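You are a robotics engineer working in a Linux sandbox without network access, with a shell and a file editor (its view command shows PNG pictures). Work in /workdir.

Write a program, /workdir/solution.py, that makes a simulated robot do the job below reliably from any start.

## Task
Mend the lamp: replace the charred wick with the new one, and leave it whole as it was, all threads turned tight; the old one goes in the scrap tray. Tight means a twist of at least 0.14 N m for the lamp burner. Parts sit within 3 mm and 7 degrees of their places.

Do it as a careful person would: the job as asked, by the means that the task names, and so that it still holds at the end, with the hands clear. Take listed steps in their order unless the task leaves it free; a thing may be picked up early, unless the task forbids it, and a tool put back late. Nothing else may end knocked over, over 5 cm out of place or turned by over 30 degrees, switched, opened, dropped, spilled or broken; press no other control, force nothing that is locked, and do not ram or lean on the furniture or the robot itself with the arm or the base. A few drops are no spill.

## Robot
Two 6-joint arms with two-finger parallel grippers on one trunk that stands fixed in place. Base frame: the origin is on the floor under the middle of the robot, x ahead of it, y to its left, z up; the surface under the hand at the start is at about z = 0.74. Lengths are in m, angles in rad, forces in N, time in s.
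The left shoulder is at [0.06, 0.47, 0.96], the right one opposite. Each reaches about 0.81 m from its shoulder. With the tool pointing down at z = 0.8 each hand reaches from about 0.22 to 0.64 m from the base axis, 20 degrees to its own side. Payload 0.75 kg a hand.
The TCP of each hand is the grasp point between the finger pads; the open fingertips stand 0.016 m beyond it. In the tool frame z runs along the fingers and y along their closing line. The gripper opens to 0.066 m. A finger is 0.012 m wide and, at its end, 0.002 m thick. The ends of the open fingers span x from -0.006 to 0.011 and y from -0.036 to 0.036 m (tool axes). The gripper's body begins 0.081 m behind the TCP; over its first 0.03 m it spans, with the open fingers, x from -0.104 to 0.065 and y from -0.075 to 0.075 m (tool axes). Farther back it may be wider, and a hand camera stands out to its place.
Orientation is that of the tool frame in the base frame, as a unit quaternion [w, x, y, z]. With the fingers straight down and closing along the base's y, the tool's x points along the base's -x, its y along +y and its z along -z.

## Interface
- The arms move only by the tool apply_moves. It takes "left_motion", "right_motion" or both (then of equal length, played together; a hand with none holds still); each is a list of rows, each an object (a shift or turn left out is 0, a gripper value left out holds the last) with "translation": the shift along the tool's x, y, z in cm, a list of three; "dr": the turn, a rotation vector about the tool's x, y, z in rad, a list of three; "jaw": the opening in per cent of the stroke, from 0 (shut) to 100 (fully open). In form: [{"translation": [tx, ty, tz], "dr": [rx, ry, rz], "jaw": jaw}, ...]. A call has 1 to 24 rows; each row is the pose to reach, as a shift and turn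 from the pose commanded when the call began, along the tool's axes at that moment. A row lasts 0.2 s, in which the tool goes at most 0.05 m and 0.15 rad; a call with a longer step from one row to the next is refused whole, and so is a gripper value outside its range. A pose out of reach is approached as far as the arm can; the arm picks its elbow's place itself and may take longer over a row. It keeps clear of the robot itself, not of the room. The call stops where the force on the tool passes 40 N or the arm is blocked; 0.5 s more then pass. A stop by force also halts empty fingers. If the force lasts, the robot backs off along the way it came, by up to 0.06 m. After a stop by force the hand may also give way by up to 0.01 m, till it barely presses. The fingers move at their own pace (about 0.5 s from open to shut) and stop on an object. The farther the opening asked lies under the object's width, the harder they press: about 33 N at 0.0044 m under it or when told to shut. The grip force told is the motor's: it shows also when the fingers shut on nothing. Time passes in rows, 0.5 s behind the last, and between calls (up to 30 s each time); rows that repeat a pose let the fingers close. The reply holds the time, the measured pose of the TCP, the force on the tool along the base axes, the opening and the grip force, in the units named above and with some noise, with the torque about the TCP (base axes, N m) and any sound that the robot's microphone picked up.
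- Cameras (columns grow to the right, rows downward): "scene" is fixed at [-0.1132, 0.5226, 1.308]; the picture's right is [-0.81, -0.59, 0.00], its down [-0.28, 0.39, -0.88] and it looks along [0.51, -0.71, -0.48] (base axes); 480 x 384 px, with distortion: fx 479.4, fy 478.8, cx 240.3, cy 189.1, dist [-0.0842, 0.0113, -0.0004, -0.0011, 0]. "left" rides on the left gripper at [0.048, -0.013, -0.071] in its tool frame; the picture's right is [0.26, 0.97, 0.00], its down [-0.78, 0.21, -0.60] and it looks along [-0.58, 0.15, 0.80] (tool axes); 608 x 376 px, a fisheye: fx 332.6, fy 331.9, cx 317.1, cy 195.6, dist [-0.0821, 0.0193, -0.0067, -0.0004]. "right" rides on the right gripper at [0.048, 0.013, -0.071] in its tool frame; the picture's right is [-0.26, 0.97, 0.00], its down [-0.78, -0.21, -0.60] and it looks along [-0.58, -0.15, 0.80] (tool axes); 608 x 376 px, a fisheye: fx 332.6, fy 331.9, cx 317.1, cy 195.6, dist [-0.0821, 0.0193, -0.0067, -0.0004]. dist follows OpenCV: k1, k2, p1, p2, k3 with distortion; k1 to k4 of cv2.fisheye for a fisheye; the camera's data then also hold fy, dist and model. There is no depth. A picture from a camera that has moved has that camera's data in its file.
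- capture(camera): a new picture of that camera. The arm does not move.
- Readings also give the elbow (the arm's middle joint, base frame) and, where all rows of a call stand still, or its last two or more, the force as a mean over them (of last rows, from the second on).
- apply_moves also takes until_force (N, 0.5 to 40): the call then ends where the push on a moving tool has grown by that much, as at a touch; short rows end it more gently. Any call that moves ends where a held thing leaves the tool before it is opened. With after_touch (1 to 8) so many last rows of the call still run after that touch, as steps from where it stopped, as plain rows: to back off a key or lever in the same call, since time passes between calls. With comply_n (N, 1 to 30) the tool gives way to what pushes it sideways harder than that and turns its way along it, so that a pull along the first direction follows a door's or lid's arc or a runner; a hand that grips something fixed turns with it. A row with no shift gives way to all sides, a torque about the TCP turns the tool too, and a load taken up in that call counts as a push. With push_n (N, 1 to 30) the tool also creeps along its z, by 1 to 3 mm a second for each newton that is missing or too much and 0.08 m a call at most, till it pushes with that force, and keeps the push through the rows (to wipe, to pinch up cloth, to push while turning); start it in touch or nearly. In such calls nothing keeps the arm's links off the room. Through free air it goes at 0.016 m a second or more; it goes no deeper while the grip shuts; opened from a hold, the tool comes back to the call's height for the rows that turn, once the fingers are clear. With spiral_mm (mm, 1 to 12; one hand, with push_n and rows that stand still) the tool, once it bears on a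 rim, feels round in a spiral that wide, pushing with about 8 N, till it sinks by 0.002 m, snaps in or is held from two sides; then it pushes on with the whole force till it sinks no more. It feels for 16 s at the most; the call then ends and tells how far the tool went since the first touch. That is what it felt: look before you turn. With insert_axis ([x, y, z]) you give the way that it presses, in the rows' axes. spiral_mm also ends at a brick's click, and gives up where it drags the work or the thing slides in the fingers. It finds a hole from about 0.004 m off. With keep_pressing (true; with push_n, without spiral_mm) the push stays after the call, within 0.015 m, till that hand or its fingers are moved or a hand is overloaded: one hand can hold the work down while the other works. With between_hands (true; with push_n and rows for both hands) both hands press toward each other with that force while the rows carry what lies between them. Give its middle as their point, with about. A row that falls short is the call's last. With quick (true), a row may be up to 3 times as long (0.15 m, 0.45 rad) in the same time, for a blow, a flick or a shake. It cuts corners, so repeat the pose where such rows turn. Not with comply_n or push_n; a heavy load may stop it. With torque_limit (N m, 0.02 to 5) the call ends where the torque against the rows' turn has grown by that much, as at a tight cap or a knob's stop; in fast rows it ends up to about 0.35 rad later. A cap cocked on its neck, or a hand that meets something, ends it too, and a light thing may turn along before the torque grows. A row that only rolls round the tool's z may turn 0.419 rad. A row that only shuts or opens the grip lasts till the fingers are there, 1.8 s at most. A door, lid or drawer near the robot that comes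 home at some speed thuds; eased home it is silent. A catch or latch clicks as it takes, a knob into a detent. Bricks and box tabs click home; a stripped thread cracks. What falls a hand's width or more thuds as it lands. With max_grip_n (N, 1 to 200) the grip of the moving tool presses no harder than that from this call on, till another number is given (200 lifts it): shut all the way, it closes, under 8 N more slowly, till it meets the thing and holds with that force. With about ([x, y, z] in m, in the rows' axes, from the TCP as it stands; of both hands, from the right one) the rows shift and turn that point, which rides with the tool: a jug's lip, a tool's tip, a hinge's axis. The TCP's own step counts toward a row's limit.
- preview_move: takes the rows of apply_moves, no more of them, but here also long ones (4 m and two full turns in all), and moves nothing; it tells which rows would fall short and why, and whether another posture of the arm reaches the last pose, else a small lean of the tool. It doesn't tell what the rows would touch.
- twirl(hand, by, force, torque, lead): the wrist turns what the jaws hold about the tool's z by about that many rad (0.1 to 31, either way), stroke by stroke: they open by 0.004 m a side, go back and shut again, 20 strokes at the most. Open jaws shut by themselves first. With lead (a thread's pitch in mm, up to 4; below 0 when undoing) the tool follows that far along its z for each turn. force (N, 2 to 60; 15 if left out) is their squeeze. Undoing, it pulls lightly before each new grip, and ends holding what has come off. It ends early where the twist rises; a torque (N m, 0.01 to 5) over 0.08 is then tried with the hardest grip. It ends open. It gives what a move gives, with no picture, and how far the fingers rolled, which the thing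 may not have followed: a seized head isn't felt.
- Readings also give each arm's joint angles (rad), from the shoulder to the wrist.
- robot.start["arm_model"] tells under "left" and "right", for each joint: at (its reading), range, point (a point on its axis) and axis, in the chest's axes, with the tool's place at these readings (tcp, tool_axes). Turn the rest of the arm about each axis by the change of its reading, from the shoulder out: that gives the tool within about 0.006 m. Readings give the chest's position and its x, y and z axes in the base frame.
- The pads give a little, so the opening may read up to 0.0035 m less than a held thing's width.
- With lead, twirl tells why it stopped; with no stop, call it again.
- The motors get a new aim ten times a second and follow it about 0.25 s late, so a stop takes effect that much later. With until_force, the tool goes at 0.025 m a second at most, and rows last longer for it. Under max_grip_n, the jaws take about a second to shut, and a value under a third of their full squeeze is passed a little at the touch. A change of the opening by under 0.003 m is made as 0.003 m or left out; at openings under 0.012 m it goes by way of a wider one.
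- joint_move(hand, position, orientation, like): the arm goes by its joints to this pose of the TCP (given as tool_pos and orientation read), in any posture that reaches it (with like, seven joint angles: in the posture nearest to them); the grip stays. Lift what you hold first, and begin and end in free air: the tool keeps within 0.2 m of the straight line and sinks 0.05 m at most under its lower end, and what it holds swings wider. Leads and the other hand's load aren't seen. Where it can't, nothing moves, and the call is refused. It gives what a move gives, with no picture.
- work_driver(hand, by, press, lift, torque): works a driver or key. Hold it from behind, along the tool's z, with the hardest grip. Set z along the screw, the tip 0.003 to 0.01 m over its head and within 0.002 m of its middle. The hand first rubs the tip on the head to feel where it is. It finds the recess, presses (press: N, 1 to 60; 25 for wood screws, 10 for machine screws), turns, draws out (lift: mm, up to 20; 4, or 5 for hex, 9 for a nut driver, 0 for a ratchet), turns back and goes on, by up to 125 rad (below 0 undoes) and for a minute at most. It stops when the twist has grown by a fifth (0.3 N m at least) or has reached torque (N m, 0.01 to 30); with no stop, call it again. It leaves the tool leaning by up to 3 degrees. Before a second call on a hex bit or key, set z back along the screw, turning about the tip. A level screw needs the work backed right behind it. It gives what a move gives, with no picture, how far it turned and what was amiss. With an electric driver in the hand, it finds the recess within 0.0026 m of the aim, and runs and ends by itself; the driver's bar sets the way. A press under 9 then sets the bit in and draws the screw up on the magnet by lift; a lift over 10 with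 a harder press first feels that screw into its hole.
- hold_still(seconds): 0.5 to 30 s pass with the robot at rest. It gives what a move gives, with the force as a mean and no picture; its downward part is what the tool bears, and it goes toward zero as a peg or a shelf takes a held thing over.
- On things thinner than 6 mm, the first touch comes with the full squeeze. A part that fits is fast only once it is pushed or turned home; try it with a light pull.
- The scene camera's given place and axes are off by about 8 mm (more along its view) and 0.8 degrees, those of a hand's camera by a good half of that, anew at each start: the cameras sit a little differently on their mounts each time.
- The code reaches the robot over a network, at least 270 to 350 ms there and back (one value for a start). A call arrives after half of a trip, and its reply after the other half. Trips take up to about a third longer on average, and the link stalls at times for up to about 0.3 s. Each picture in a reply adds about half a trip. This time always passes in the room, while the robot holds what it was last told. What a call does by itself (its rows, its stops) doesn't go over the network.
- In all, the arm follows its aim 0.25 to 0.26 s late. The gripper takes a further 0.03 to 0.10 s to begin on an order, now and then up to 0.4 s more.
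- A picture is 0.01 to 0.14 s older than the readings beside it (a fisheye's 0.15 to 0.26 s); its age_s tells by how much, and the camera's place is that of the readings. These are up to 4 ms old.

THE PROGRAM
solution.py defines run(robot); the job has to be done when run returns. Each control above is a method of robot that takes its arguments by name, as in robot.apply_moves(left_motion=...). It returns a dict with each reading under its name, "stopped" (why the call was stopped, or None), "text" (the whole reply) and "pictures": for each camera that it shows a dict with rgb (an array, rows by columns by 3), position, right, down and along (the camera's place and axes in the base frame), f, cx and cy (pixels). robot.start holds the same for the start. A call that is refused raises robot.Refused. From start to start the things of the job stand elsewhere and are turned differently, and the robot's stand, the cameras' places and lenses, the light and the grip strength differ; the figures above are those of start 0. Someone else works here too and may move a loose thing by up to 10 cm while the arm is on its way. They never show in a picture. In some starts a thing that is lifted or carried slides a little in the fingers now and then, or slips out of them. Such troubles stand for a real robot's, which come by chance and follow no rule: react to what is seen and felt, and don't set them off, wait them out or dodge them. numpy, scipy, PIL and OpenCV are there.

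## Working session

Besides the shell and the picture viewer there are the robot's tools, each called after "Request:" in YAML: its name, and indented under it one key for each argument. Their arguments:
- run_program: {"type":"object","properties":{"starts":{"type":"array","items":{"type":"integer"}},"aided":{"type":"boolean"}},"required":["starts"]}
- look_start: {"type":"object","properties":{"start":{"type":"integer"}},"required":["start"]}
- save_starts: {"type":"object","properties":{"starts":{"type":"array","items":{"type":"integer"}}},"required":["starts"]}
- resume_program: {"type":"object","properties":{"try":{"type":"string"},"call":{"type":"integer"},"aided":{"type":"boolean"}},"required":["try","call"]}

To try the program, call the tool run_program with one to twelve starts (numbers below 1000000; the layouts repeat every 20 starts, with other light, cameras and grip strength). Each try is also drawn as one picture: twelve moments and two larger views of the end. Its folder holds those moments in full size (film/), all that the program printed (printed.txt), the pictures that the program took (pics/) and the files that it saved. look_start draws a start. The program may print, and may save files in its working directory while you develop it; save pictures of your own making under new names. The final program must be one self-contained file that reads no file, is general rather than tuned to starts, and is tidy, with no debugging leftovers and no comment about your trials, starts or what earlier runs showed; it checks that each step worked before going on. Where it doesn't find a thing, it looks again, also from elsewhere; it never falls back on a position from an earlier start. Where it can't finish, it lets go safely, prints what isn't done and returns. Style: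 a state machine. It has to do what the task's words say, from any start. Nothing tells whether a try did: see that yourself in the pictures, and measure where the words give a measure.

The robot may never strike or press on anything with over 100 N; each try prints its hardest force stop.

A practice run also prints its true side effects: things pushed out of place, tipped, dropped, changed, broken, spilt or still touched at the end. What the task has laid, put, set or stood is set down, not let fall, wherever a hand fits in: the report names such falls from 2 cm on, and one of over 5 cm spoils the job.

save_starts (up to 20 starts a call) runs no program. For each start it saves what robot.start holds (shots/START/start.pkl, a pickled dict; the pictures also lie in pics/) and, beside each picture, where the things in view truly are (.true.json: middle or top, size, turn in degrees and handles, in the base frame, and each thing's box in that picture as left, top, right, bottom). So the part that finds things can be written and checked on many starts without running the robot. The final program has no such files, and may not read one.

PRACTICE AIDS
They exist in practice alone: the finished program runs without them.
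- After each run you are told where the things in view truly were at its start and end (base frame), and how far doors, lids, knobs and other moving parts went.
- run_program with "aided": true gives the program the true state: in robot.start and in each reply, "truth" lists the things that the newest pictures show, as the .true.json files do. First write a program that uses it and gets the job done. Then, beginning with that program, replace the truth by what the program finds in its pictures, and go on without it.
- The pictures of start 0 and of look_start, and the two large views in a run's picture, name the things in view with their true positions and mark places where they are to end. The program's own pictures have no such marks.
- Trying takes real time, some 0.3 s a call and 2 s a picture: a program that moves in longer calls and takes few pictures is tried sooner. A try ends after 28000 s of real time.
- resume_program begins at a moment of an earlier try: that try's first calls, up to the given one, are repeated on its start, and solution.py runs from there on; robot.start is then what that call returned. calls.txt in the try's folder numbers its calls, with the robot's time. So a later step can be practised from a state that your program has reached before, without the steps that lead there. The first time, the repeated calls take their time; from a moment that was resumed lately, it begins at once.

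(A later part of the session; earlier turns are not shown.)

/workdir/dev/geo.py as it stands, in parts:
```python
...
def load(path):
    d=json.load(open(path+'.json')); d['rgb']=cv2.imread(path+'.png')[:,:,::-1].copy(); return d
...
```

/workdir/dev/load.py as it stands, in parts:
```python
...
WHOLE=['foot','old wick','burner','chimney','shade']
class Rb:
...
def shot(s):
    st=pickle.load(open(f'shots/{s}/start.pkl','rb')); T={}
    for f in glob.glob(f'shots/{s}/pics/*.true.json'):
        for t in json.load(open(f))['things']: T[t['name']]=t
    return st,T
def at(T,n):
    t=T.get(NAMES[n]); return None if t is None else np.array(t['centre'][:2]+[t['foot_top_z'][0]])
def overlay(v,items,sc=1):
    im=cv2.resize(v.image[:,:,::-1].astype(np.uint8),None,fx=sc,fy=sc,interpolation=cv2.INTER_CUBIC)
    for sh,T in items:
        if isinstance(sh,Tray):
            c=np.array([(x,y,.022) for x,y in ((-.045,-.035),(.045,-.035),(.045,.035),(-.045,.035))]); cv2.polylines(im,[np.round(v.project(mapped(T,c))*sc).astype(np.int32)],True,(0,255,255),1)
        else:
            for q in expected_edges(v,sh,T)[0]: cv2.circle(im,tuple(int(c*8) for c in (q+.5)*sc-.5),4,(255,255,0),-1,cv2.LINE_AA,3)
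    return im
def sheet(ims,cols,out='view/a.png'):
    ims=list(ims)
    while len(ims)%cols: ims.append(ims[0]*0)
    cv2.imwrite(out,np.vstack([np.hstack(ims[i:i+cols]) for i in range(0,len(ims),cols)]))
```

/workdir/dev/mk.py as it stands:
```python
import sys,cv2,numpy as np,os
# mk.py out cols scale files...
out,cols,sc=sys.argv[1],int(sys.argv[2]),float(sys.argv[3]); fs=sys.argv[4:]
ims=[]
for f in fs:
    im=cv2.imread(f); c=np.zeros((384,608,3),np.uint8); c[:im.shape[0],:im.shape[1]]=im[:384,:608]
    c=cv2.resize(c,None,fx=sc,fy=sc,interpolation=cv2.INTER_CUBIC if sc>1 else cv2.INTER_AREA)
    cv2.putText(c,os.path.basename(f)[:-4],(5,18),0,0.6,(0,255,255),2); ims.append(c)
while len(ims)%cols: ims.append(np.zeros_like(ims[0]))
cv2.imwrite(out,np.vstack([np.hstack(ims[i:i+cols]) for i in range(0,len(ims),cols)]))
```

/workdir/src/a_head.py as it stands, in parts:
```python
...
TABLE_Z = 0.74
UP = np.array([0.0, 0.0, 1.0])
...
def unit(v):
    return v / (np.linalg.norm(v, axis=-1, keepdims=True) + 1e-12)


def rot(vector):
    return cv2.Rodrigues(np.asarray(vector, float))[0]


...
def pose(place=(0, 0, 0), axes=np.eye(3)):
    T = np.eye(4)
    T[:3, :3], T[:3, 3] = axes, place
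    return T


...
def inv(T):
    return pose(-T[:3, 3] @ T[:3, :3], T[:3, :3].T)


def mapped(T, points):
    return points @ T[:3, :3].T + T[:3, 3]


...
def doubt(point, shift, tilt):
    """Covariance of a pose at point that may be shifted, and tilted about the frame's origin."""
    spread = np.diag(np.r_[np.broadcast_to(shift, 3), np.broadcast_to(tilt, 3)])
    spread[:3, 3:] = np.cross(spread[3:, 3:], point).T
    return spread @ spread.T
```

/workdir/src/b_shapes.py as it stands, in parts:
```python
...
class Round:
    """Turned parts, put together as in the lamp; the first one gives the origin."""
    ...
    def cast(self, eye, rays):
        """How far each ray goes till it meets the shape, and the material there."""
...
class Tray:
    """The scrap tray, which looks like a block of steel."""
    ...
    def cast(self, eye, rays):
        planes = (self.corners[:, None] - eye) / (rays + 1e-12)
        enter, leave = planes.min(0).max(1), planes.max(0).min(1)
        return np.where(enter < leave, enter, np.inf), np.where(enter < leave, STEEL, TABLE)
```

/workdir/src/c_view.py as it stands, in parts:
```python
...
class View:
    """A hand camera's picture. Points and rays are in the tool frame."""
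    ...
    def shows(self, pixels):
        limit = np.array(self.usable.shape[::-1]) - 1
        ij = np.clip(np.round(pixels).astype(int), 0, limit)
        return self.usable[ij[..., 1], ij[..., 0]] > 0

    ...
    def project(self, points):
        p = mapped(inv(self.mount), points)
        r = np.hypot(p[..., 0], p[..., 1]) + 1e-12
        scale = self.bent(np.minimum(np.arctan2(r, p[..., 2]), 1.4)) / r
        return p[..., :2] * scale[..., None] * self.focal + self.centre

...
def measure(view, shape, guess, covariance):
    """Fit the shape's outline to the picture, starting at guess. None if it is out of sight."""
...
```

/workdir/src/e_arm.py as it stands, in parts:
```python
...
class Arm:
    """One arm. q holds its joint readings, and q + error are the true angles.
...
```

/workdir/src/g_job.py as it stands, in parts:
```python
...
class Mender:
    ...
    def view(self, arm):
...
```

View /workdir/view/a.png

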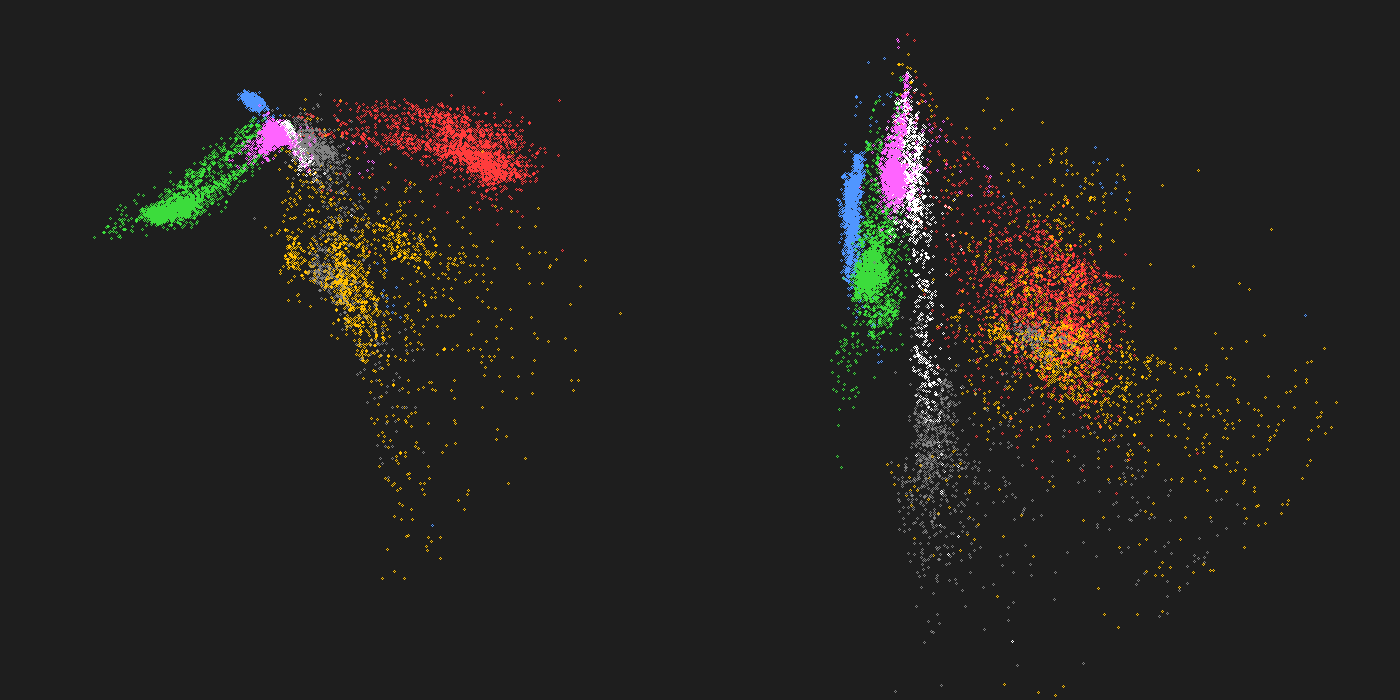

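```bash
cd /workdir && python3 dev/mk.py view/a.png 3 0.9 start0/pics/000_scene.png start0/pics/000_left.png start0/pics/000_right.png shots/3/pics/000_scene.png shots/3/pics/000_left.png shots/3/pics/000_right.png shots/9/pics/000_scene.png shots/9/pics/000_left.png shots/9/pics/000_right.png; python3 -c "
import json
for t in json.load(open('shots/9/pics/000_scene.true.json'))['things']: print(t)
"
```

```text
{'name': 'new wick', 'centre': [0.49, -0.086, 0.756], 'size': [0.028, 0.027, 0.032], 'yaw': -133.0, 'tilt': 0, 'foot_top_z': [0.74, 0.772], 'box': [289, 131, 297, 142]}
{'name': 'lamp chimney', 'centre': [0.41, 0.17, 0.872], 'size': [0.057, 0.057, 0.126], 'yaw': -90.0, 'tilt': 0, 'foot_top_z': [0.809, 0.935], 'box': [217, 106, 229, 121]}
{'name': 'lamp shade', 'centre': [0.41, 0.17, 0.88], 'size': [0.118, 0.118, 0.042], 'yaw': -90.0, 'tilt': 0, 'foot_top_z': [0.859, 0.901], 'box': [208, 112, 241, 139]}
{'name': 'lamp burner', 'centre': [0.41, 0.17, 0.81], 'size': [0.052, 0.052, 0.033], 'yaw': -90.0, 'tilt': 0, 'foot_top_z': [0.794, 0.827], 'box': [220, 137, 232, 142]}
{'name': 'lamp scrap', 'top': [0.342, -0.155, 0.744], 'size': [0.084, 0.064], 'yaw': 13.0}
{'name': 'scrap tray', 'centre': [0.342, -0.155, 0.751], 'size': [0.09, 0.07, 0.022], 'yaw': 13.0, 'tilt': 0, 'foot_top_z': [0.74, 0.762], 'box': [298, 159, 322, 182]}
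{'name': 'paraffin lamp foot', 'centre': [0.41, 0.17, 0.786], 'size': [0.112, 0.112, 0.092], 'yaw': -90.0, 'tilt': 0, 'foot_top_z': [0.74, 0.832], 'box': [213, 134, 241, 159]}
{'name': 'mould side', 'centre': [0.44, -0.318, 0.773], 'size': [0.2, 0.013, 0.055], 'yaw': 180.0, 'tilt': 0, 'foot_top_z': [0.746, 0.801], 'box': [349, 127, 362, 178]}
{'name': 'leaflet', 'centre': [0.658, 0.07, 0.873], 'size': [0.42, 0.193, 0.265], 'yaw': -97.0, 'tilt': 0, 'foot_top_z': [0.74, 1.005], 'box': [208, 34, 323, 131]}
{'name': 'mould side', 'centre': [0.44, -0.362, 0.773], 'size': [0.2, 0.013, 0.055], 'yaw': 180.0, 'tilt': 0, 'foot_top_z': [0.746, 0.801], 'box': [360, 129, 374, 180]}
{'name': 'long divider', 'centre': [0.44, -0.409, 0.77], 'size': [0.169, 0.004, 0.047], 'yaw': 0.0, 'tilt': 0, 'foot_top_z': [0.746, 0.793], 'box': [373, 134, 384, 177]}
```

View /workdir/view/a.png

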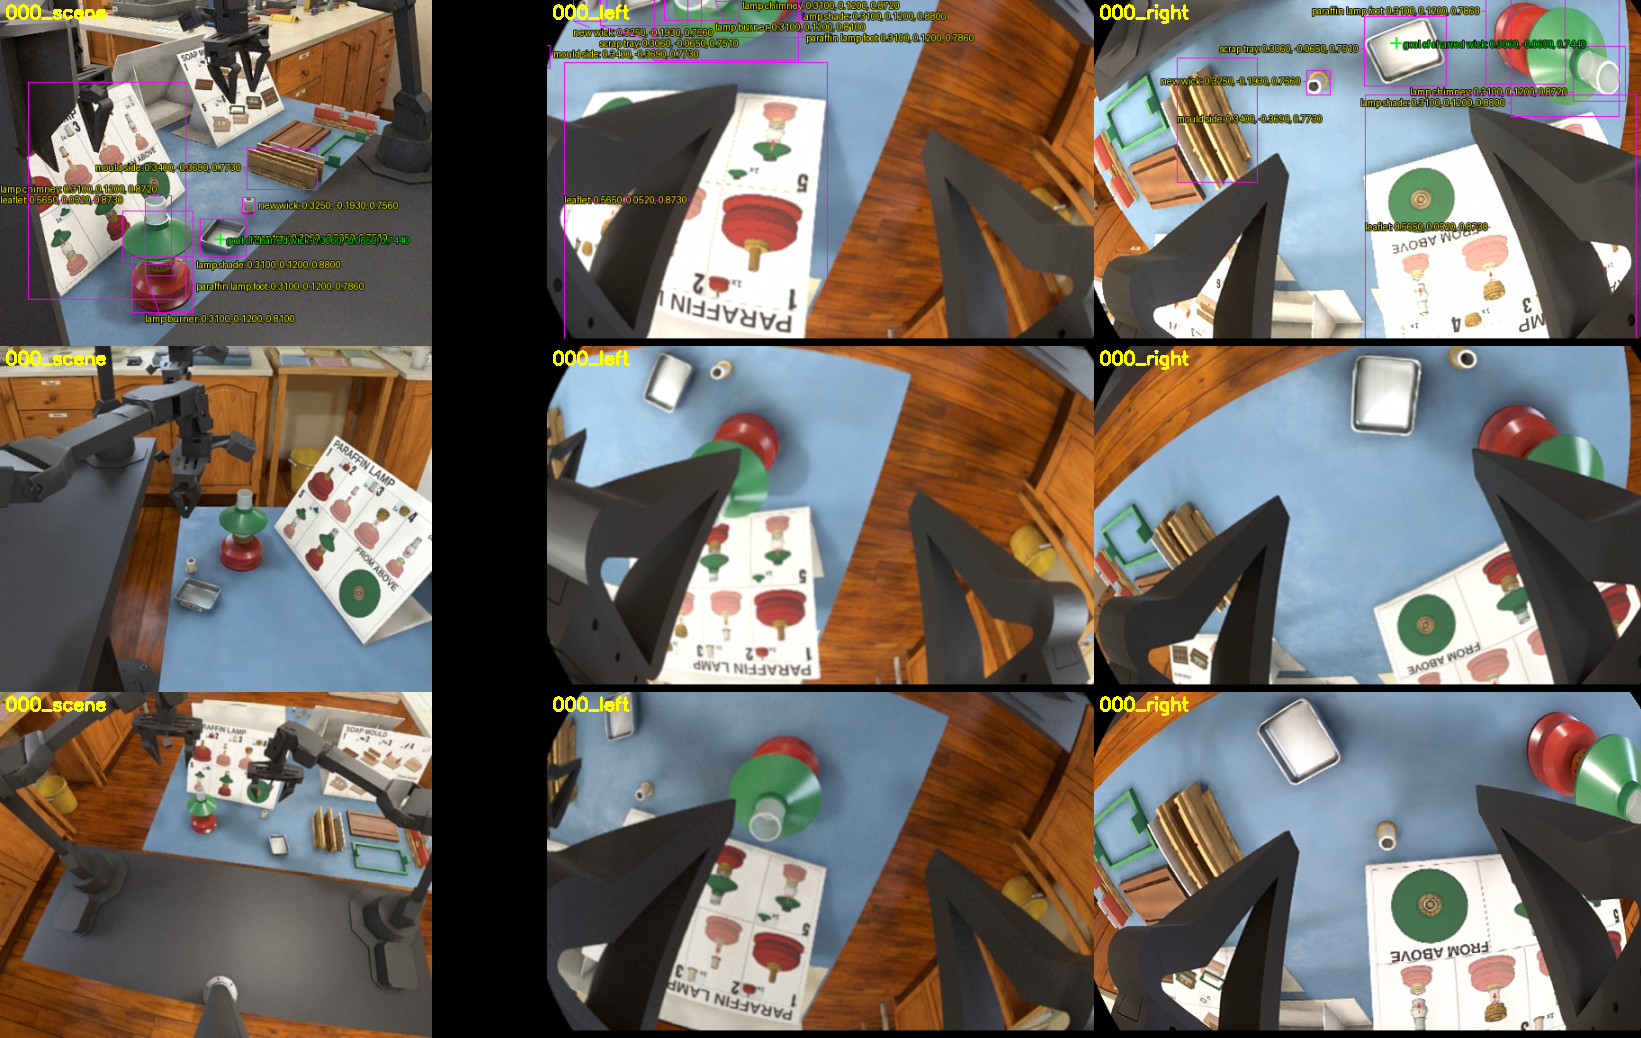

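```bash
cd /workdir && cat > src/d_spot.py <<'EOF'


# ---------------------------------------------------------------- spotting by colours

def grid(xs, ys):
    """Points at table height, as an array of shape (len(xs), len(ys), 3)."""
    return np.stack(np.meshgrid(xs, ys, [TABLE_Z], indexing='ij'), -1)[:, :, 0]


TILE = 0.05
TILES = grid(np.arange(0.175, 0.7, TILE), np.arange(-0.425, 0.5, TILE)).reshape(-1, 3)


def ramp(x, zero, one):
    return np.clip((x - zero) / (one - zero), 0, 1)


def likenesses(view):
    """For each material, how much each pixel looks like it. The blue table sets the balance."""
    r, g, b = np.moveaxis(view.image + 6, -1, 0)
    logs = np.log([r / g, b / g, (r + g + b) / 3])
    table = (logs[1] - logs[0] > 0.2) & (logs[2] > 4.25) & (view.usable > 0)
    balance = np.median(logs[:, table], 1) if table.sum() > 500 else np.array([-0.18, 0.14, 5.0])
    red, blue, light = logs - balance[:, None, None]
    table = ramp(red - blue, 0.24, 0.14) * ramp(np.abs(red + blue), 0.25, 0.15)
    grey = ramp(np.hypot(red - 0.22, blue + 0.2), 0.32, 0.18) * (1 - table)
    maps = np.array([table * ramp(light, -1.2, -0.8),
                     ramp(red, 0.4, 0.65) * ramp(blue, -0.65, -0.4),
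                     ramp(red, 0.1, -0.1) * ramp(blue, -0.2, -0.35),
                     ramp(red, 0.1, 0.25) * ramp(blue, -0.27, -0.45),
                     grey * ramp(light, -0.9, -0.3),
                     ramp(red, 0.05, 0.2) * ramp(red, 0.8, 0.6) * ramp(light, -0.4, -0.8),
                     grey * ramp(light, -0.5, -0.1),
                     grey])
    return np.where(view.usable > 0, maps, 0.25)


def pattern(shape, eye):
    """Points that the shape shows to eye and a fringe of table round it, with their materials."""
    middle = shape.height / 2 * UP
    sight = middle - eye
    across = unit(np.cross(sight, [0.01, 0, 1]))
    half = 1.4 * np.hypot(shape.radius, shape.height / 2)
    u, v = np.mgrid[-half:half:25j, -half:half:25j].reshape(2, -1, 1)
    rays = unit(sight + u * across + v * unit(np.cross(sight, across)))
    reach, materials = shape.cast(eye, rays)
    hit = np.isfinite(reach)
    near = cv2.dilate(hit.reshape(25, 25).astype(np.uint8), np.ones((5, 5), np.uint8)).ravel() > 0
    points = eye + rays * np.where(hit, reach, np.linalg.norm(sight))[:, None]
    return points[near], materials[near]


def spot(view, tool, shape, stances, centres=TILES, span=TILE):
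    """Scores and poses, best first, at which shape suits the picture's colours.

    Each stance (a pose on the table's origin) is tried in a square of span round each centre.
    """
    maps, back, found = likenesses(view), inv(tool), []
    eye = mapped(tool, view.mount[:3, 3])
    count = 12 if shape.radius < 0.03 else 7
    offsets = span * ((np.arange(count) + 0.5) / count - 0.5)
    shifts = grid(offsets, offsets).reshape(-1, 3) * [1, 1, 0]
    for centre in centres:
        ij = np.round(view.project(mapped(back, centre + shifts + shape.height / 2 * UP)))
        if np.linalg.norm(centre - eye) > 0.6 or not view.shows(ij).any():
            continue
        for stance in stances:
            T = pose(centre) @ stance
            points, materials = pattern(shape, mapped(inv(T), eye))
            pixels = view.project(mapped(back, mapped(T, points) + shifts[:, None]))
            ij = np.clip(np.round(pixels).astype(int), 0, np.array(maps.shape[:0:-1]) - 1)
            suits = maps[materials, ij[..., 1], ij[..., 0]]
            kinds = (materials == np.unique(materials)[:, None]).T
            weights = np.sqrt(kinds.sum(0))
            scores = np.exp(np.log(suits @ kinds / kinds.sum(0) + 0.02) @ weights / weights.sum())
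            found.append((scores.max(), pose(shifts[scores.argmax()]) @ T))
    return sorted(found, key=lambda entry: -entry[0])
EOF
cat > dev/s1.py <<'EOF'
exec(open('dev/load.py').read())
ims=[]
TS=[pose(axes=rot(a*UP)) for a in np.arange(6)*np.pi/6]
for s in range(20):
    st,T=shot(s)
    for h in ('left','right'):
        a=Arm(Rb(st),h); v=View(st['pictures'][h],a.mount,a.width); out=f'{s} {h[0]}'; items=[]
        for n,sh,stn in (('foot',Round(WHOLE),[pose()]),('new wick',Round(['new wick']),[pose()]),('tray',Tray(),TS)):
            t0=time.time(); F=spot(v,a.tool,sh,stn); dt=time.time()-t0
            tr=at(T,n); good=[f for f in F if np.linalg.norm((f[1][:3,3]-tr)[:2])<0.045]; bad=[f for f in F if np.linalg.norm((f[1][:3,3]-tr)[:2])>0.07]
            def sup(f):
                if n=='tray': return 0
                g=inv(a.tool)@f[1]; m=measure(v,sh,g,doubt(g[:3,3],.002,.01)); return m.support if m else -1
            out+=' | %s %s bad %.2f/%.2f %.1fs'%(n[:4],'%.2f/%5.2f'%(good[0][0],sup(good[0])) if good else '   -      ',bad[0][0],sup(bad[0]),dt)
            if F[0][0]>0.4: items.append((sh,inv(a.tool)@F[0][1]))
        print(out,flush=True); ims.append(overlay(v,items,0.6))
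sheet(ims,5)
EOF
time python3 dev/s1.py
```

```text
0 l | foot 0.54/ 0.14 bad 0.35/0.00 0.3s | new     -       bad 0.47/0.23 0.4s | tray 0.42/ 0.00 bad 0.68/0.00 0.8s
0 r | foot 0.83/ 0.31 bad 0.37/0.03 0.3s | new  0.81/ 0.48 bad 0.45/0.16 0.4s | tray 0.96/ 0.00 bad 0.63/0.00 1.0s
1 l | foot 0.78/ 0.17 bad 0.35/0.00 0.4s | new  0.79/ 0.27 bad 0.39/0.06 0.5s | tray 0.57/ 0.00 bad 0.72/0.00 1.1s
1 r | foot 0.46/ 0.36 bad 0.36/0.02 0.3s | new  0.75/ 0.53 bad 0.37/-1.00 0.4s | tray 0.95/ 0.00 bad 0.62/0.00 0.7s
2 l | foot 0.72/ 0.26 bad 0.33/0.00 0.2s | new  0.30/-1.00 bad 0.36/-1.00 0.3s | tray    -       bad 0.59/0.00 0.7s
2 r | foot 0.76/ 0.16 bad 0.35/0.00 0.4s | new  0.83/ 0.45 bad 0.51/0.11 0.5s | tray 0.97/ 0.00 bad 0.62/0.00 1.1s
3 l | foot 0.57/ 0.19 bad 0.41/0.02 0.3s | new  0.74/ 0.38 bad 0.40/0.02 0.4s | tray 0.89/ 0.00 bad 0.68/0.00 1.0s
3 r | foot 0.49/ 0.37 bad 0.37/0.00 0.3s | new  0.66/ 0.53 bad 0.36/-1.00 0.5s | tray 0.90/ 0.00 bad 0.58/0.00 1.1s
4 l | foot 0.79/ 0.25 bad 0.35/0.00 0.3s | new  0.78/ 0.29 bad 0.37/-1.00 0.5s | tray 0.50/ 0.00 bad 0.67/0.00 1.1s
4 r | foot 0.77/ 0.33 bad 0.35/-1.00 0.3s | new  0.78/ 0.39 bad 0.41/0.18 0.4s | tray 0.94/ 0.00 bad 0.61/0.00 1.0s
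5 l | foot 0.66/ 0.30 bad 0.36/0.00 0.3s | new  0.33/ 0.26 bad 0.45/0.11 0.5s | tray 0.79/ 0.00 bad 0.48/0.00 1.0s
5 r | foot 0.41/ 0.37 bad 0.36/0.00 0.3s | new  0.85/ 0.42 bad 0.39/0.06 0.4s | tray 0.78/ 0.00 bad 0.52/0.00 1.0s
6 l | foot 0.78/ 0.15 bad 0.37/0.02 0.3s | new  0.71/ 0.28 bad 0.41/0.06 0.3s | tray 0.62/ 0.00 bad 0.61/0.00 0.8s
6 r | foot 0.76/ 0.17 bad 0.39/0.01 0.3s | new  0.70/ 0.41 bad 0.37/0.10 0.5s | tray 0.70/ 0.00 bad 0.63/0.00 1.0s
7 l | foot 0.76/ 0.28 bad 0.40/0.03 0.3s | new  0.84/ 0.35 bad 0.36/0.11 0.4s | tray 0.33/ 0.00 bad 0.70/0.00 1.0s
7 r | foot 0.59/ 0.30 bad 0.38/0.04 0.3s | new  0.78/ 0.42 bad 0.46/0.21 0.5s | tray 0.79/ 0.00 bad 0.60/0.00 1.0s
8 l | foot 0.88/ 0.22 bad 0.37/0.02 0.3s | new  0.83/ 0.34 bad 0.41/0.08 0.4s | tray 0.69/ 0.00 bad 0.53/0.00 0.9s
8 r | foot 0.57/ 0.48 bad 0.35/0.00 0.3s | new  0.76/ 0.59 bad 0.49/0.16 0.5s | tray 0.79/ 0.00 bad 0.65/0.00 1.0s
9 l | foot 0.85/ 0.20 bad 0.40/0.01 0.3s | new  0.74/ 0.33 bad 0.38/0.10 0.4s | tray 0.78/ 0.00 bad 0.68/0.00 0.9s
9 r | foot 0.57/ 0.37 bad 0.41/0.06 0.3s | new  0.84/ 0.51 bad 0.40/0.15 0.4s | tray 0.89/ 0.00 bad 0.61/0.00 1.0s
10 l | foot 0.72/ 0.26 bad 0.38/0.02 0.3s | new  0.38/-1.00 bad 0.36/0.10 0.4s | tray 0.86/ 0.00 bad 0.54/0.00 0.9s
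10 r | foot 0.47/ 0.33 bad 0.34/0.00 0.3s | new  0.75/ 0.48 bad 0.49/0.21 0.4s | tray 0.85/ 0.00 bad 0.64/0.00 0.9s
11 l | foot 0.94/ 0.16 bad 0.33/-1.00 0.2s | new  0.81/ 0.39 bad 0.42/-1.00 0.3s | tray 0.39/ 0.00 bad 0.56/0.00 0.7s
11 r | foot 0.53/ 0.24 bad 0.35/0.00 0.3s | new  0.85/ 0.38 bad 0.53/0.11 0.4s | tray 0.94/ 0.00 bad 0.64/0.00 1.0s
12 l | foot 0.77/ 0.14 bad 0.35/0.00 0.3s | new  0.82/ 0.33 bad 0.40/0.17 0.4s | tray 0.44/ 0.00 bad 0.59/0.00 0.9s
12 r | foot 0.58/ 0.24 bad 0.36/0.01 0.3s | new  0.34/-1.00 bad 0.38/0.16 0.4s | tray 0.93/ 0.00 bad 0.58/0.00 0.9s
13 l | foot 0.65/ 0.25 bad 0.36/0.00 0.3s | new  0.86/ 0.35 bad 0.38/0.03 0.4s | tray 0.35/ 0.00 bad 0.60/0.00 1.0s
13 r | foot    -       bad 0.34/-1.00 0.3s | new  0.81/ 0.46 bad 0.39/0.04 0.4s | tray 0.91/ 0.00 bad 0.59/0.00 0.9s
14 l | foot 0.70/ 0.20 bad 0.34/0.06 0.3s | new  0.78/ 0.37 bad 0.47/0.20 0.4s | tray 0.44/ 0.00 bad 0.68/0.00 0.9s
14 r | foot 0.72/ 0.37 bad 0.36/0.03 0.3s | new  0.79/ 0.49 bad 0.49/0.11 0.5s | tray 0.57/ 0.00 bad 0.59/0.00 1.1s
15 l | foot 0.85/ 0.31 bad 0.37/0.02 0.3s | new     -       bad 0.42/0.02 0.4s | tray 0.76/ 0.00 bad 0.55/0.00 0.9s
15 r | foot 0.34/ 0.08 bad 0.36/0.02 0.3s | new  0.85/ 0.30 bad 0.41/0.06 0.4s | tray 0.94/ 0.00 bad 0.61/0.00 0.9s
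16 l | foot 0.60/ 0.37 bad 0.38/0.04 0.3s | new  0.67/ 0.28 bad 0.36/0.07 0.4s | tray 0.69/ 0.00 bad 0.63/0.00 0.9s
16 r | foot 0.58/ 0.31 bad 0.35/0.00 0.3s | new  0.82/ 0.44 bad 0.36/0.11 0.4s | tray 0.93/ 0.00 bad 0.63/0.00 0.9s
17 l | foot 0.87/ 0.27 bad 0.35/0.00 0.3s | new  0.34/-1.00 bad 0.36/0.14 0.4s | tray 0.88/ 0.00 bad 0.50/0.00 0.8s
17 r | foot 0.66/ 0.19 bad 0.38/0.03 0.3s | new     -       bad 0.37/-1.00 0.4s | tray 0.92/ 0.00 bad 0.59/0.00 1.0s
18 l | foot 0.80/ 0.34 bad 0.35/-1.00 0.2s | new  0.54/ 0.22 bad 0.47/0.17 0.2s | tray 0.41/ 0.00 bad 0.72/0.00 0.6s
18 r | foot 0.69/ 0.39 bad 0.42/0.03 0.3s | new  0.62/ 0.44 bad 0.48/0.11 0.5s | tray 0.80/ 0.00 bad 0.63/0.00 1.1s
19 l | foot 0.70/ 0.35 bad 0.33/0.00 0.2s | new  0.31/-1.00 bad 0.37/0.07 0.2s | tray    -       bad 0.54/0.00 0.5s
19 r | foot 0.52/ 0.32 bad 0.34/0.00 0.3s | new  0.74/ 0.50 bad 0.50/0.14 0.5s | tray 0.93/ 0.00 bad 0.67/0.00 1.1s
real	1m22.025s
user	1m32.144s
sys	0m1.987s
```

View /workdir/view/a.png

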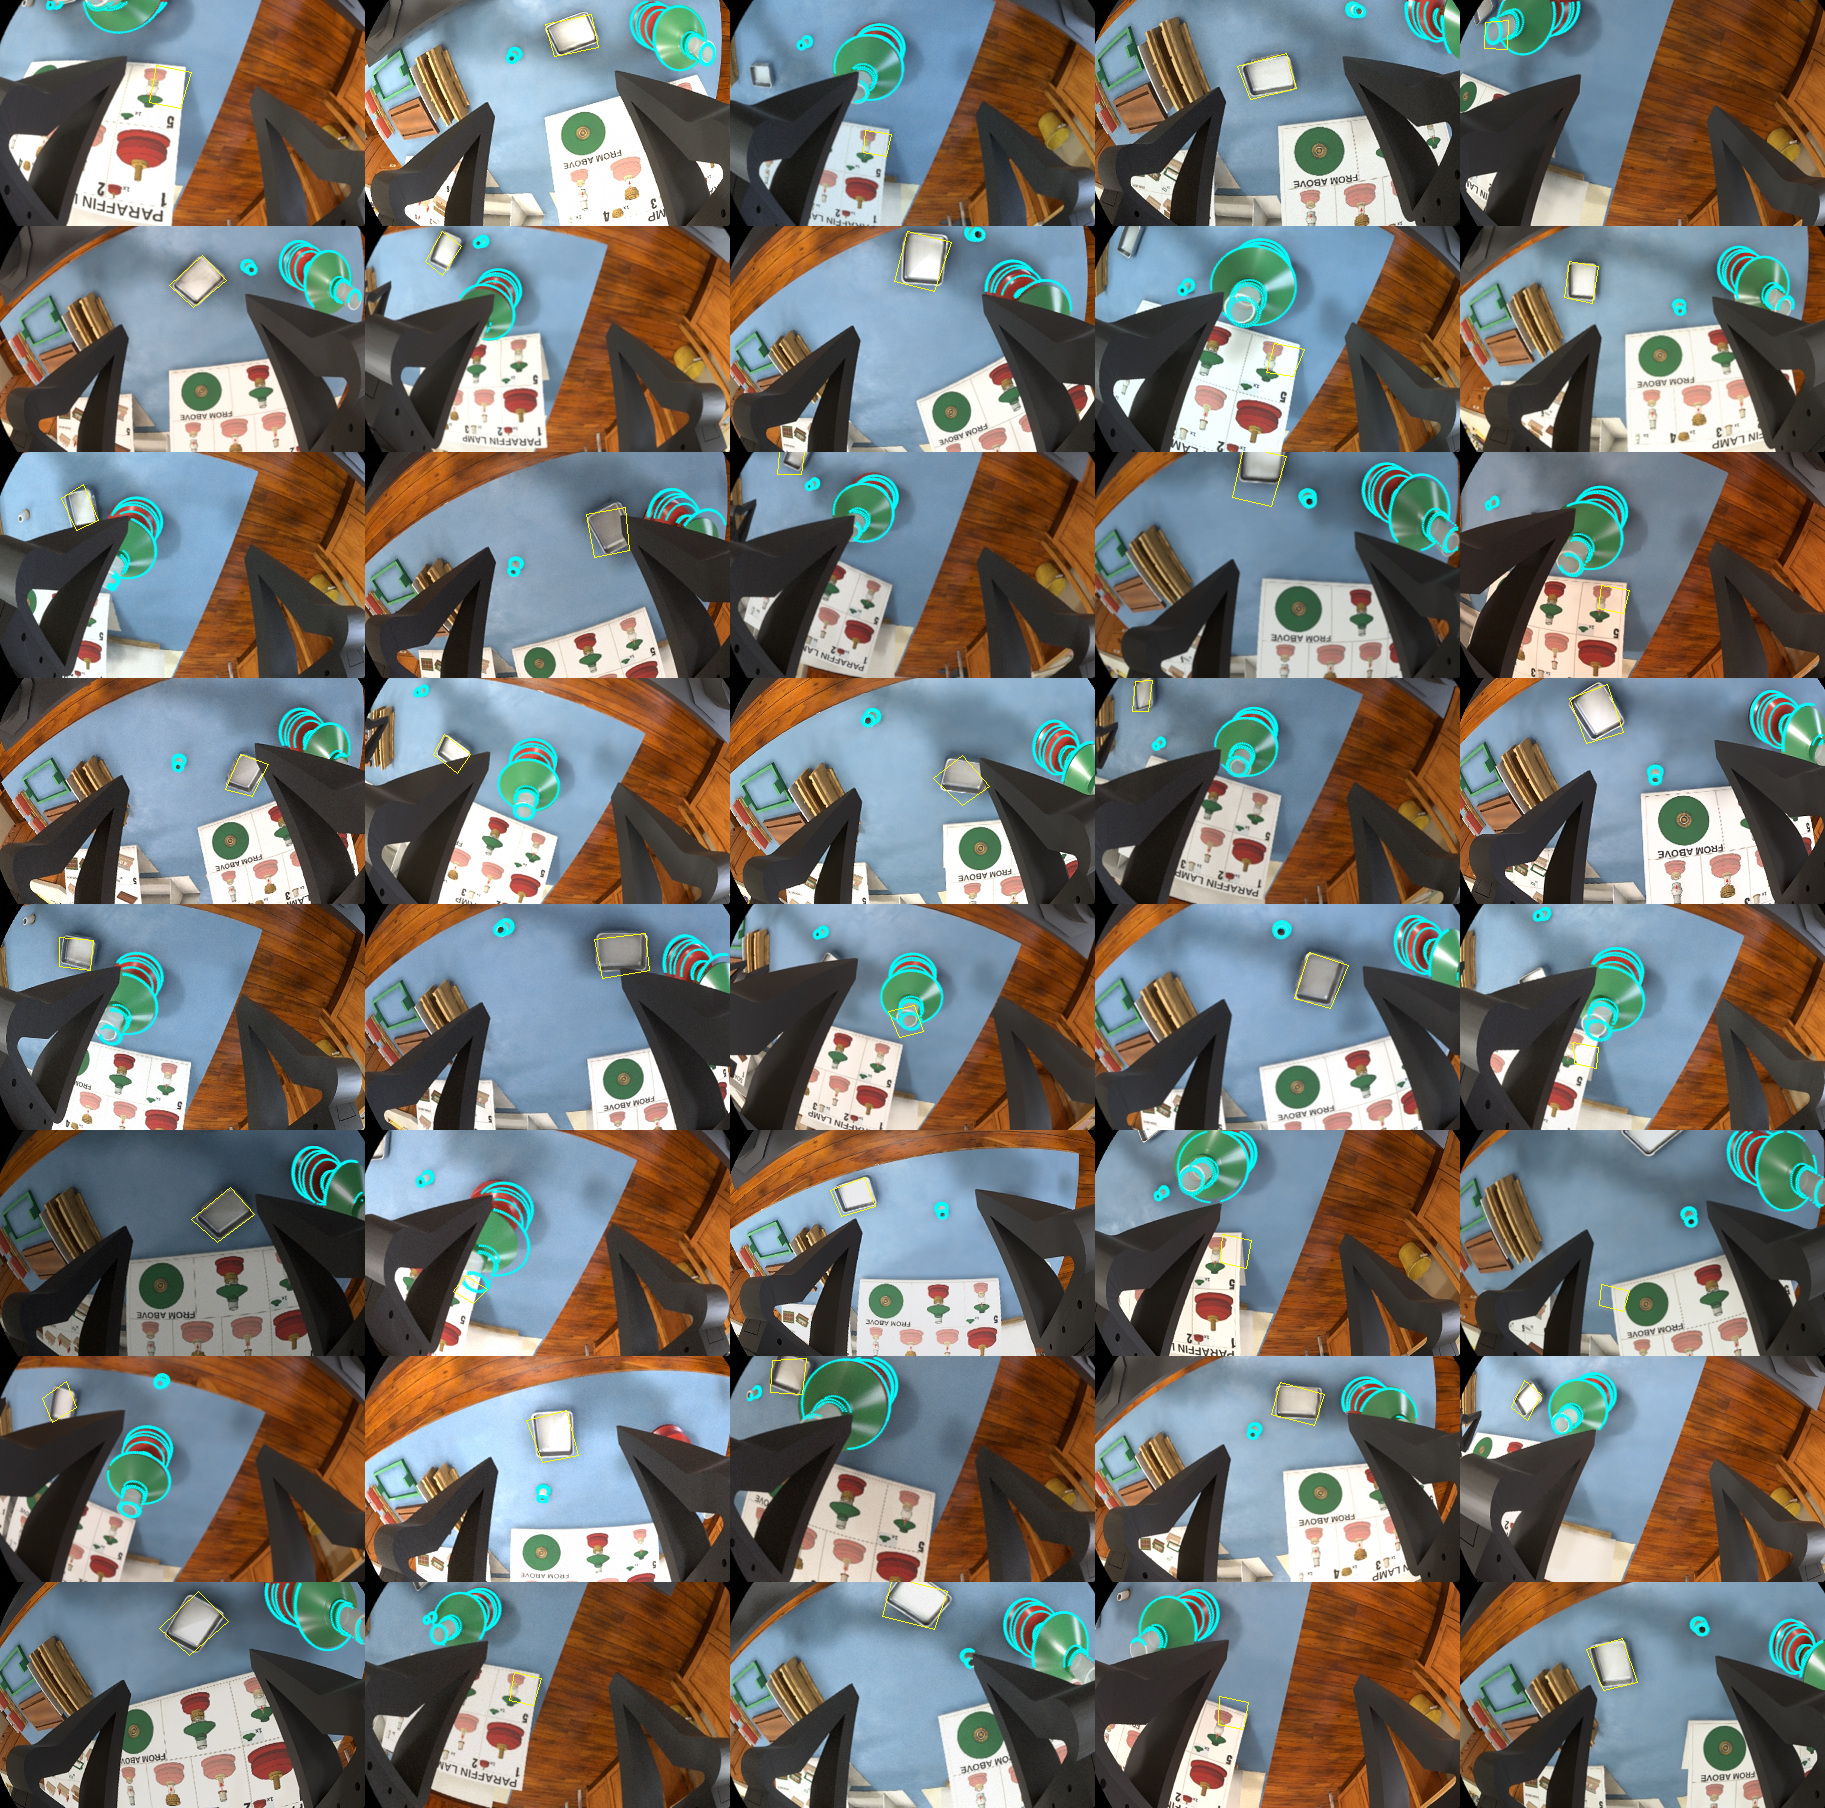

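```bash
cd /workdir && python3 - <<'EOF'
s=open('src/d_spot.py').read()
s=s.replace('''    """Points that the shape shows to eye and a fringe of table round it, with their materials."""''','''    """Points that the shape shows to eye and a fringe of table round it, with their materials
    and the groups that they form: one for each material, and four for the fringe."""''')
s=s.replace('''    return points[near], materials[near]
''','''    groups = np.where(hit, materials, -(u > 0)[:, 0].astype(int) - 2 * (v > 0)[:, 0])[near]
    return points[near], materials[near], groups[:, None] == np.unique(groups)
''')
s=s.replace('points, materials = pattern','points, materials, groups = pattern')
s=s.replace('''            kinds = (materials == np.unique(materials)[:, None]).T
            weights = np.sqrt(kinds.sum(0))
            scores = np.exp(np.log(suits @ kinds / kinds.sum(0) + 0.02) @ weights / weights.sum())
''','''            sizes = groups.sum(0)
            scores = np.exp(np.average(np.log(suits @ groups / sizes + 0.02), 1, np.sqrt(sizes)))
''')
open('src/d_spot.py','w').write(s)
EOF
sed -i 's/doubt(g\[:3,3\],.002,.01)/doubt(np.zeros(3),.006,.05)/' dev/s1.py; time python3 dev/s1.py | sed 's/ [01]\..s//g'
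```

```text
0 l | foot 0.50/ 0.43 bad 0.36/0.02 | new     -       bad 0.47/0.22 | tray 0.42/ 0.00 bad 0.51/0.00
0 r | foot 0.79/ 0.45 bad 0.41/0.07 | new  0.81/ 0.55 bad 0.38/-1.00 | tray 0.96/ 0.00 bad 0.53/0.00
1 l | foot 0.78/ 0.40 bad 0.36/0.00 | new  0.77/ 0.28 bad 0.36/-1.00 | tray 0.58/ 0.00 bad 0.58/0.00
1 r | foot 0.42/ 0.42 bad 0.38/0.04 | new  0.71/ 0.59 bad 0.38/-1.00 | tray 0.96/ 0.00 bad 0.57/0.00
2 l | foot 0.63/ 0.42 bad 0.39/0.00 | new  0.30/-1.00 bad 0.38/-1.00 | tray    -       bad 0.51/0.00
2 r | foot 0.70/ 0.36 bad 0.36/0.00 | new  0.85/ 0.47 bad 0.39/0.12 | tray 0.98/ 0.00 bad 0.59/0.00
3 l | foot 0.53/ 0.36 bad 0.38/0.04 | new  0.74/ 0.39 bad 0.43/0.05 | tray 0.91/ 0.00 bad 0.53/0.00
3 r | foot 0.49/ 0.38 bad 0.40/0.00 | new  0.64/ 0.60 bad 0.38/0.02 | tray 0.89/ 0.00 bad 0.50/0.00
4 l | foot 0.76/ 0.48 bad 0.36/0.00 | new  0.81/ 0.35 bad 0.40/-1.00 | tray 0.51/ 0.00 bad 0.52/0.00
4 r | foot 0.71/ 0.37 bad 0.38/-1.00 | new  0.78/ 0.40 bad 0.38/0.00 | tray 0.96/ 0.00 bad 0.54/0.00
5 l | foot 0.65/ 0.40 bad 0.37/0.00 | new  0.36/ 0.06 bad 0.45/0.08 | tray 0.76/ 0.00 bad 0.56/0.00
5 r | foot 0.41/ 0.42 bad 0.37/-1.00 | new  0.87/ 0.42 bad 0.43/0.05 | tray 0.76/ 0.00 bad 0.54/0.00
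6 l | foot 0.77/ 0.39 bad 0.40/0.04 | new  0.71/ 0.30 bad 0.38/0.00 | tray 0.64/ 0.00 bad 0.57/0.00
6 r | foot 0.69/ 0.31 bad 0.42/0.05 | new  0.70/ 0.44 bad 0.38/-1.00 | tray 0.67/ 0.00 bad 0.54/0.00
7 l | foot 0.70/ 0.41 bad 0.37/0.00 | new  0.81/ 0.36 bad 0.41/0.03 | tray 0.38/ 0.00 bad 0.54/0.00
7 r | foot 0.57/ 0.44 bad 0.39/0.04 | new  0.80/ 0.43 bad 0.41/0.07 | tray 0.81/ 0.00 bad 0.54/0.00
8 l | foot 0.88/ 0.43 bad 0.36/0.01 | new  0.85/ 0.35 bad 0.43/0.04 | tray 0.68/ 0.00 bad 0.55/0.00
8 r | foot 0.52/ 0.50 bad 0.37/0.02 | new  0.77/ 0.60 bad 0.37/-1.00 | tray 0.79/ 0.00 bad 0.52/0.00
9 l | foot 0.82/ 0.39 bad 0.40/0.02 | new  0.72/ 0.35 bad 0.38/0.00 | tray 0.76/ 0.00 bad 0.61/0.00
9 r | foot 0.52/ 0.49 bad 0.45/0.06 | new  0.83/ 0.56 bad 0.39/-1.00 | tray 0.89/ 0.00 bad 0.54/0.00
10 l | foot 0.68/ 0.44 bad 0.38/0.02 | new  0.38/-1.00 bad 0.43/0.04 | tray 0.86/ 0.00 bad 0.46/0.00
10 r | foot 0.44/ 0.48 bad 0.38/0.05 | new  0.78/ 0.60 bad 0.38/0.00 | tray 0.85/ 0.00 bad 0.52/0.00
11 l | foot 0.96/ 0.41 bad 0.38/0.02 | new  0.83/ 0.40 bad 0.46/-1.00 | tray 0.42/ 0.00 bad 0.55/0.00
11 r | foot 0.49/ 0.36 bad 0.38/0.00 | new  0.84/ 0.53 bad 0.38/-1.00 | tray 0.96/ 0.00 bad 0.59/0.00
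12 l | foot 0.70/ 0.40 bad 0.36/0.00 | new  0.84/ 0.38 bad 0.42/0.20 | tray 0.45/ 0.00 bad 0.50/0.00
12 r | foot 0.53/ 0.41 bad 0.38/0.01 | new  0.39/ 0.01 bad 0.37/-1.00 | tray 0.93/ 0.00 bad 0.50/0.00
13 l | foot 0.63/ 0.35 bad 0.37/0.00 | new  0.86/ 0.36 bad 0.44/0.03 | tray 0.37/ 0.00 bad 0.56/0.00
13 r | foot    -       bad 0.38/0.00 | new  0.83/ 0.47 bad 0.39/0.06 | tray 0.92/ 0.00 bad 0.54/0.00
14 l | foot 0.65/ 0.49 bad 0.34/0.00 | new  0.76/ 0.40 bad 0.46/0.21 | tray 0.31/ 0.00 bad 0.58/0.00
14 r | foot 0.62/ 0.41 bad 0.39/0.07 | new  0.81/ 0.50 bad 0.39/0.07 | tray 0.56/ 0.00 bad 0.56/0.00
15 l | foot 0.81/ 0.33 bad 0.35/0.02 | new     -       bad 0.38/0.07 | tray 0.75/ 0.00 bad 0.44/0.00
15 r | foot 0.35/ 0.12 bad 0.40/0.02 | new  0.85/ 0.31 bad 0.41/0.03 | tray 0.95/ 0.00 bad 0.59/0.00
16 l | foot 0.56/ 0.42 bad 0.34/0.00 | new  0.62/ 0.31 bad 0.37/0.01 | tray 0.60/ 0.00 bad 0.47/0.00
16 r | foot 0.57/ 0.41 bad 0.38/0.00 | new  0.83/ 0.45 bad 0.37/0.00 | tray 0.94/ 0.00 bad 0.57/0.00
17 l | foot 0.83/ 0.47 bad 0.37/0.00 | new  0.35/-1.00 bad 0.38/0.00 | tray 0.91/ 0.00 bad 0.48/0.00
17 r | foot 0.59/ 0.39 bad 0.43/0.08 | new     -       bad 0.39/-1.00 | tray 0.93/ 0.00 bad 0.45/0.00
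18 l | foot 0.73/ 0.41 bad 0.36/-1.00 | new  0.51/ 0.22 bad 0.49/-1.00 | tray 0.42/ 0.00 bad 0.47/0.00
18 r | foot 0.63/ 0.41 bad 0.44/0.05 | new  0.59/ 0.48 bad 0.37/0.07 | tray 0.76/ 0.00 bad 0.53/0.00
19 l | foot 0.64/ 0.43 bad 0.35/0.01 | new     -       bad 0.38/-1.00 | tray    -       bad 0.48/0.00
19 r | foot 0.49/ 0.43 bad 0.37/0.01 | new  0.73/ 0.55 bad 0.41/0.02 | tray 0.95/ 0.00 bad 0.53/0.00
real	1m24.273s
user	1m34.567s
sys	0m2.026s
```

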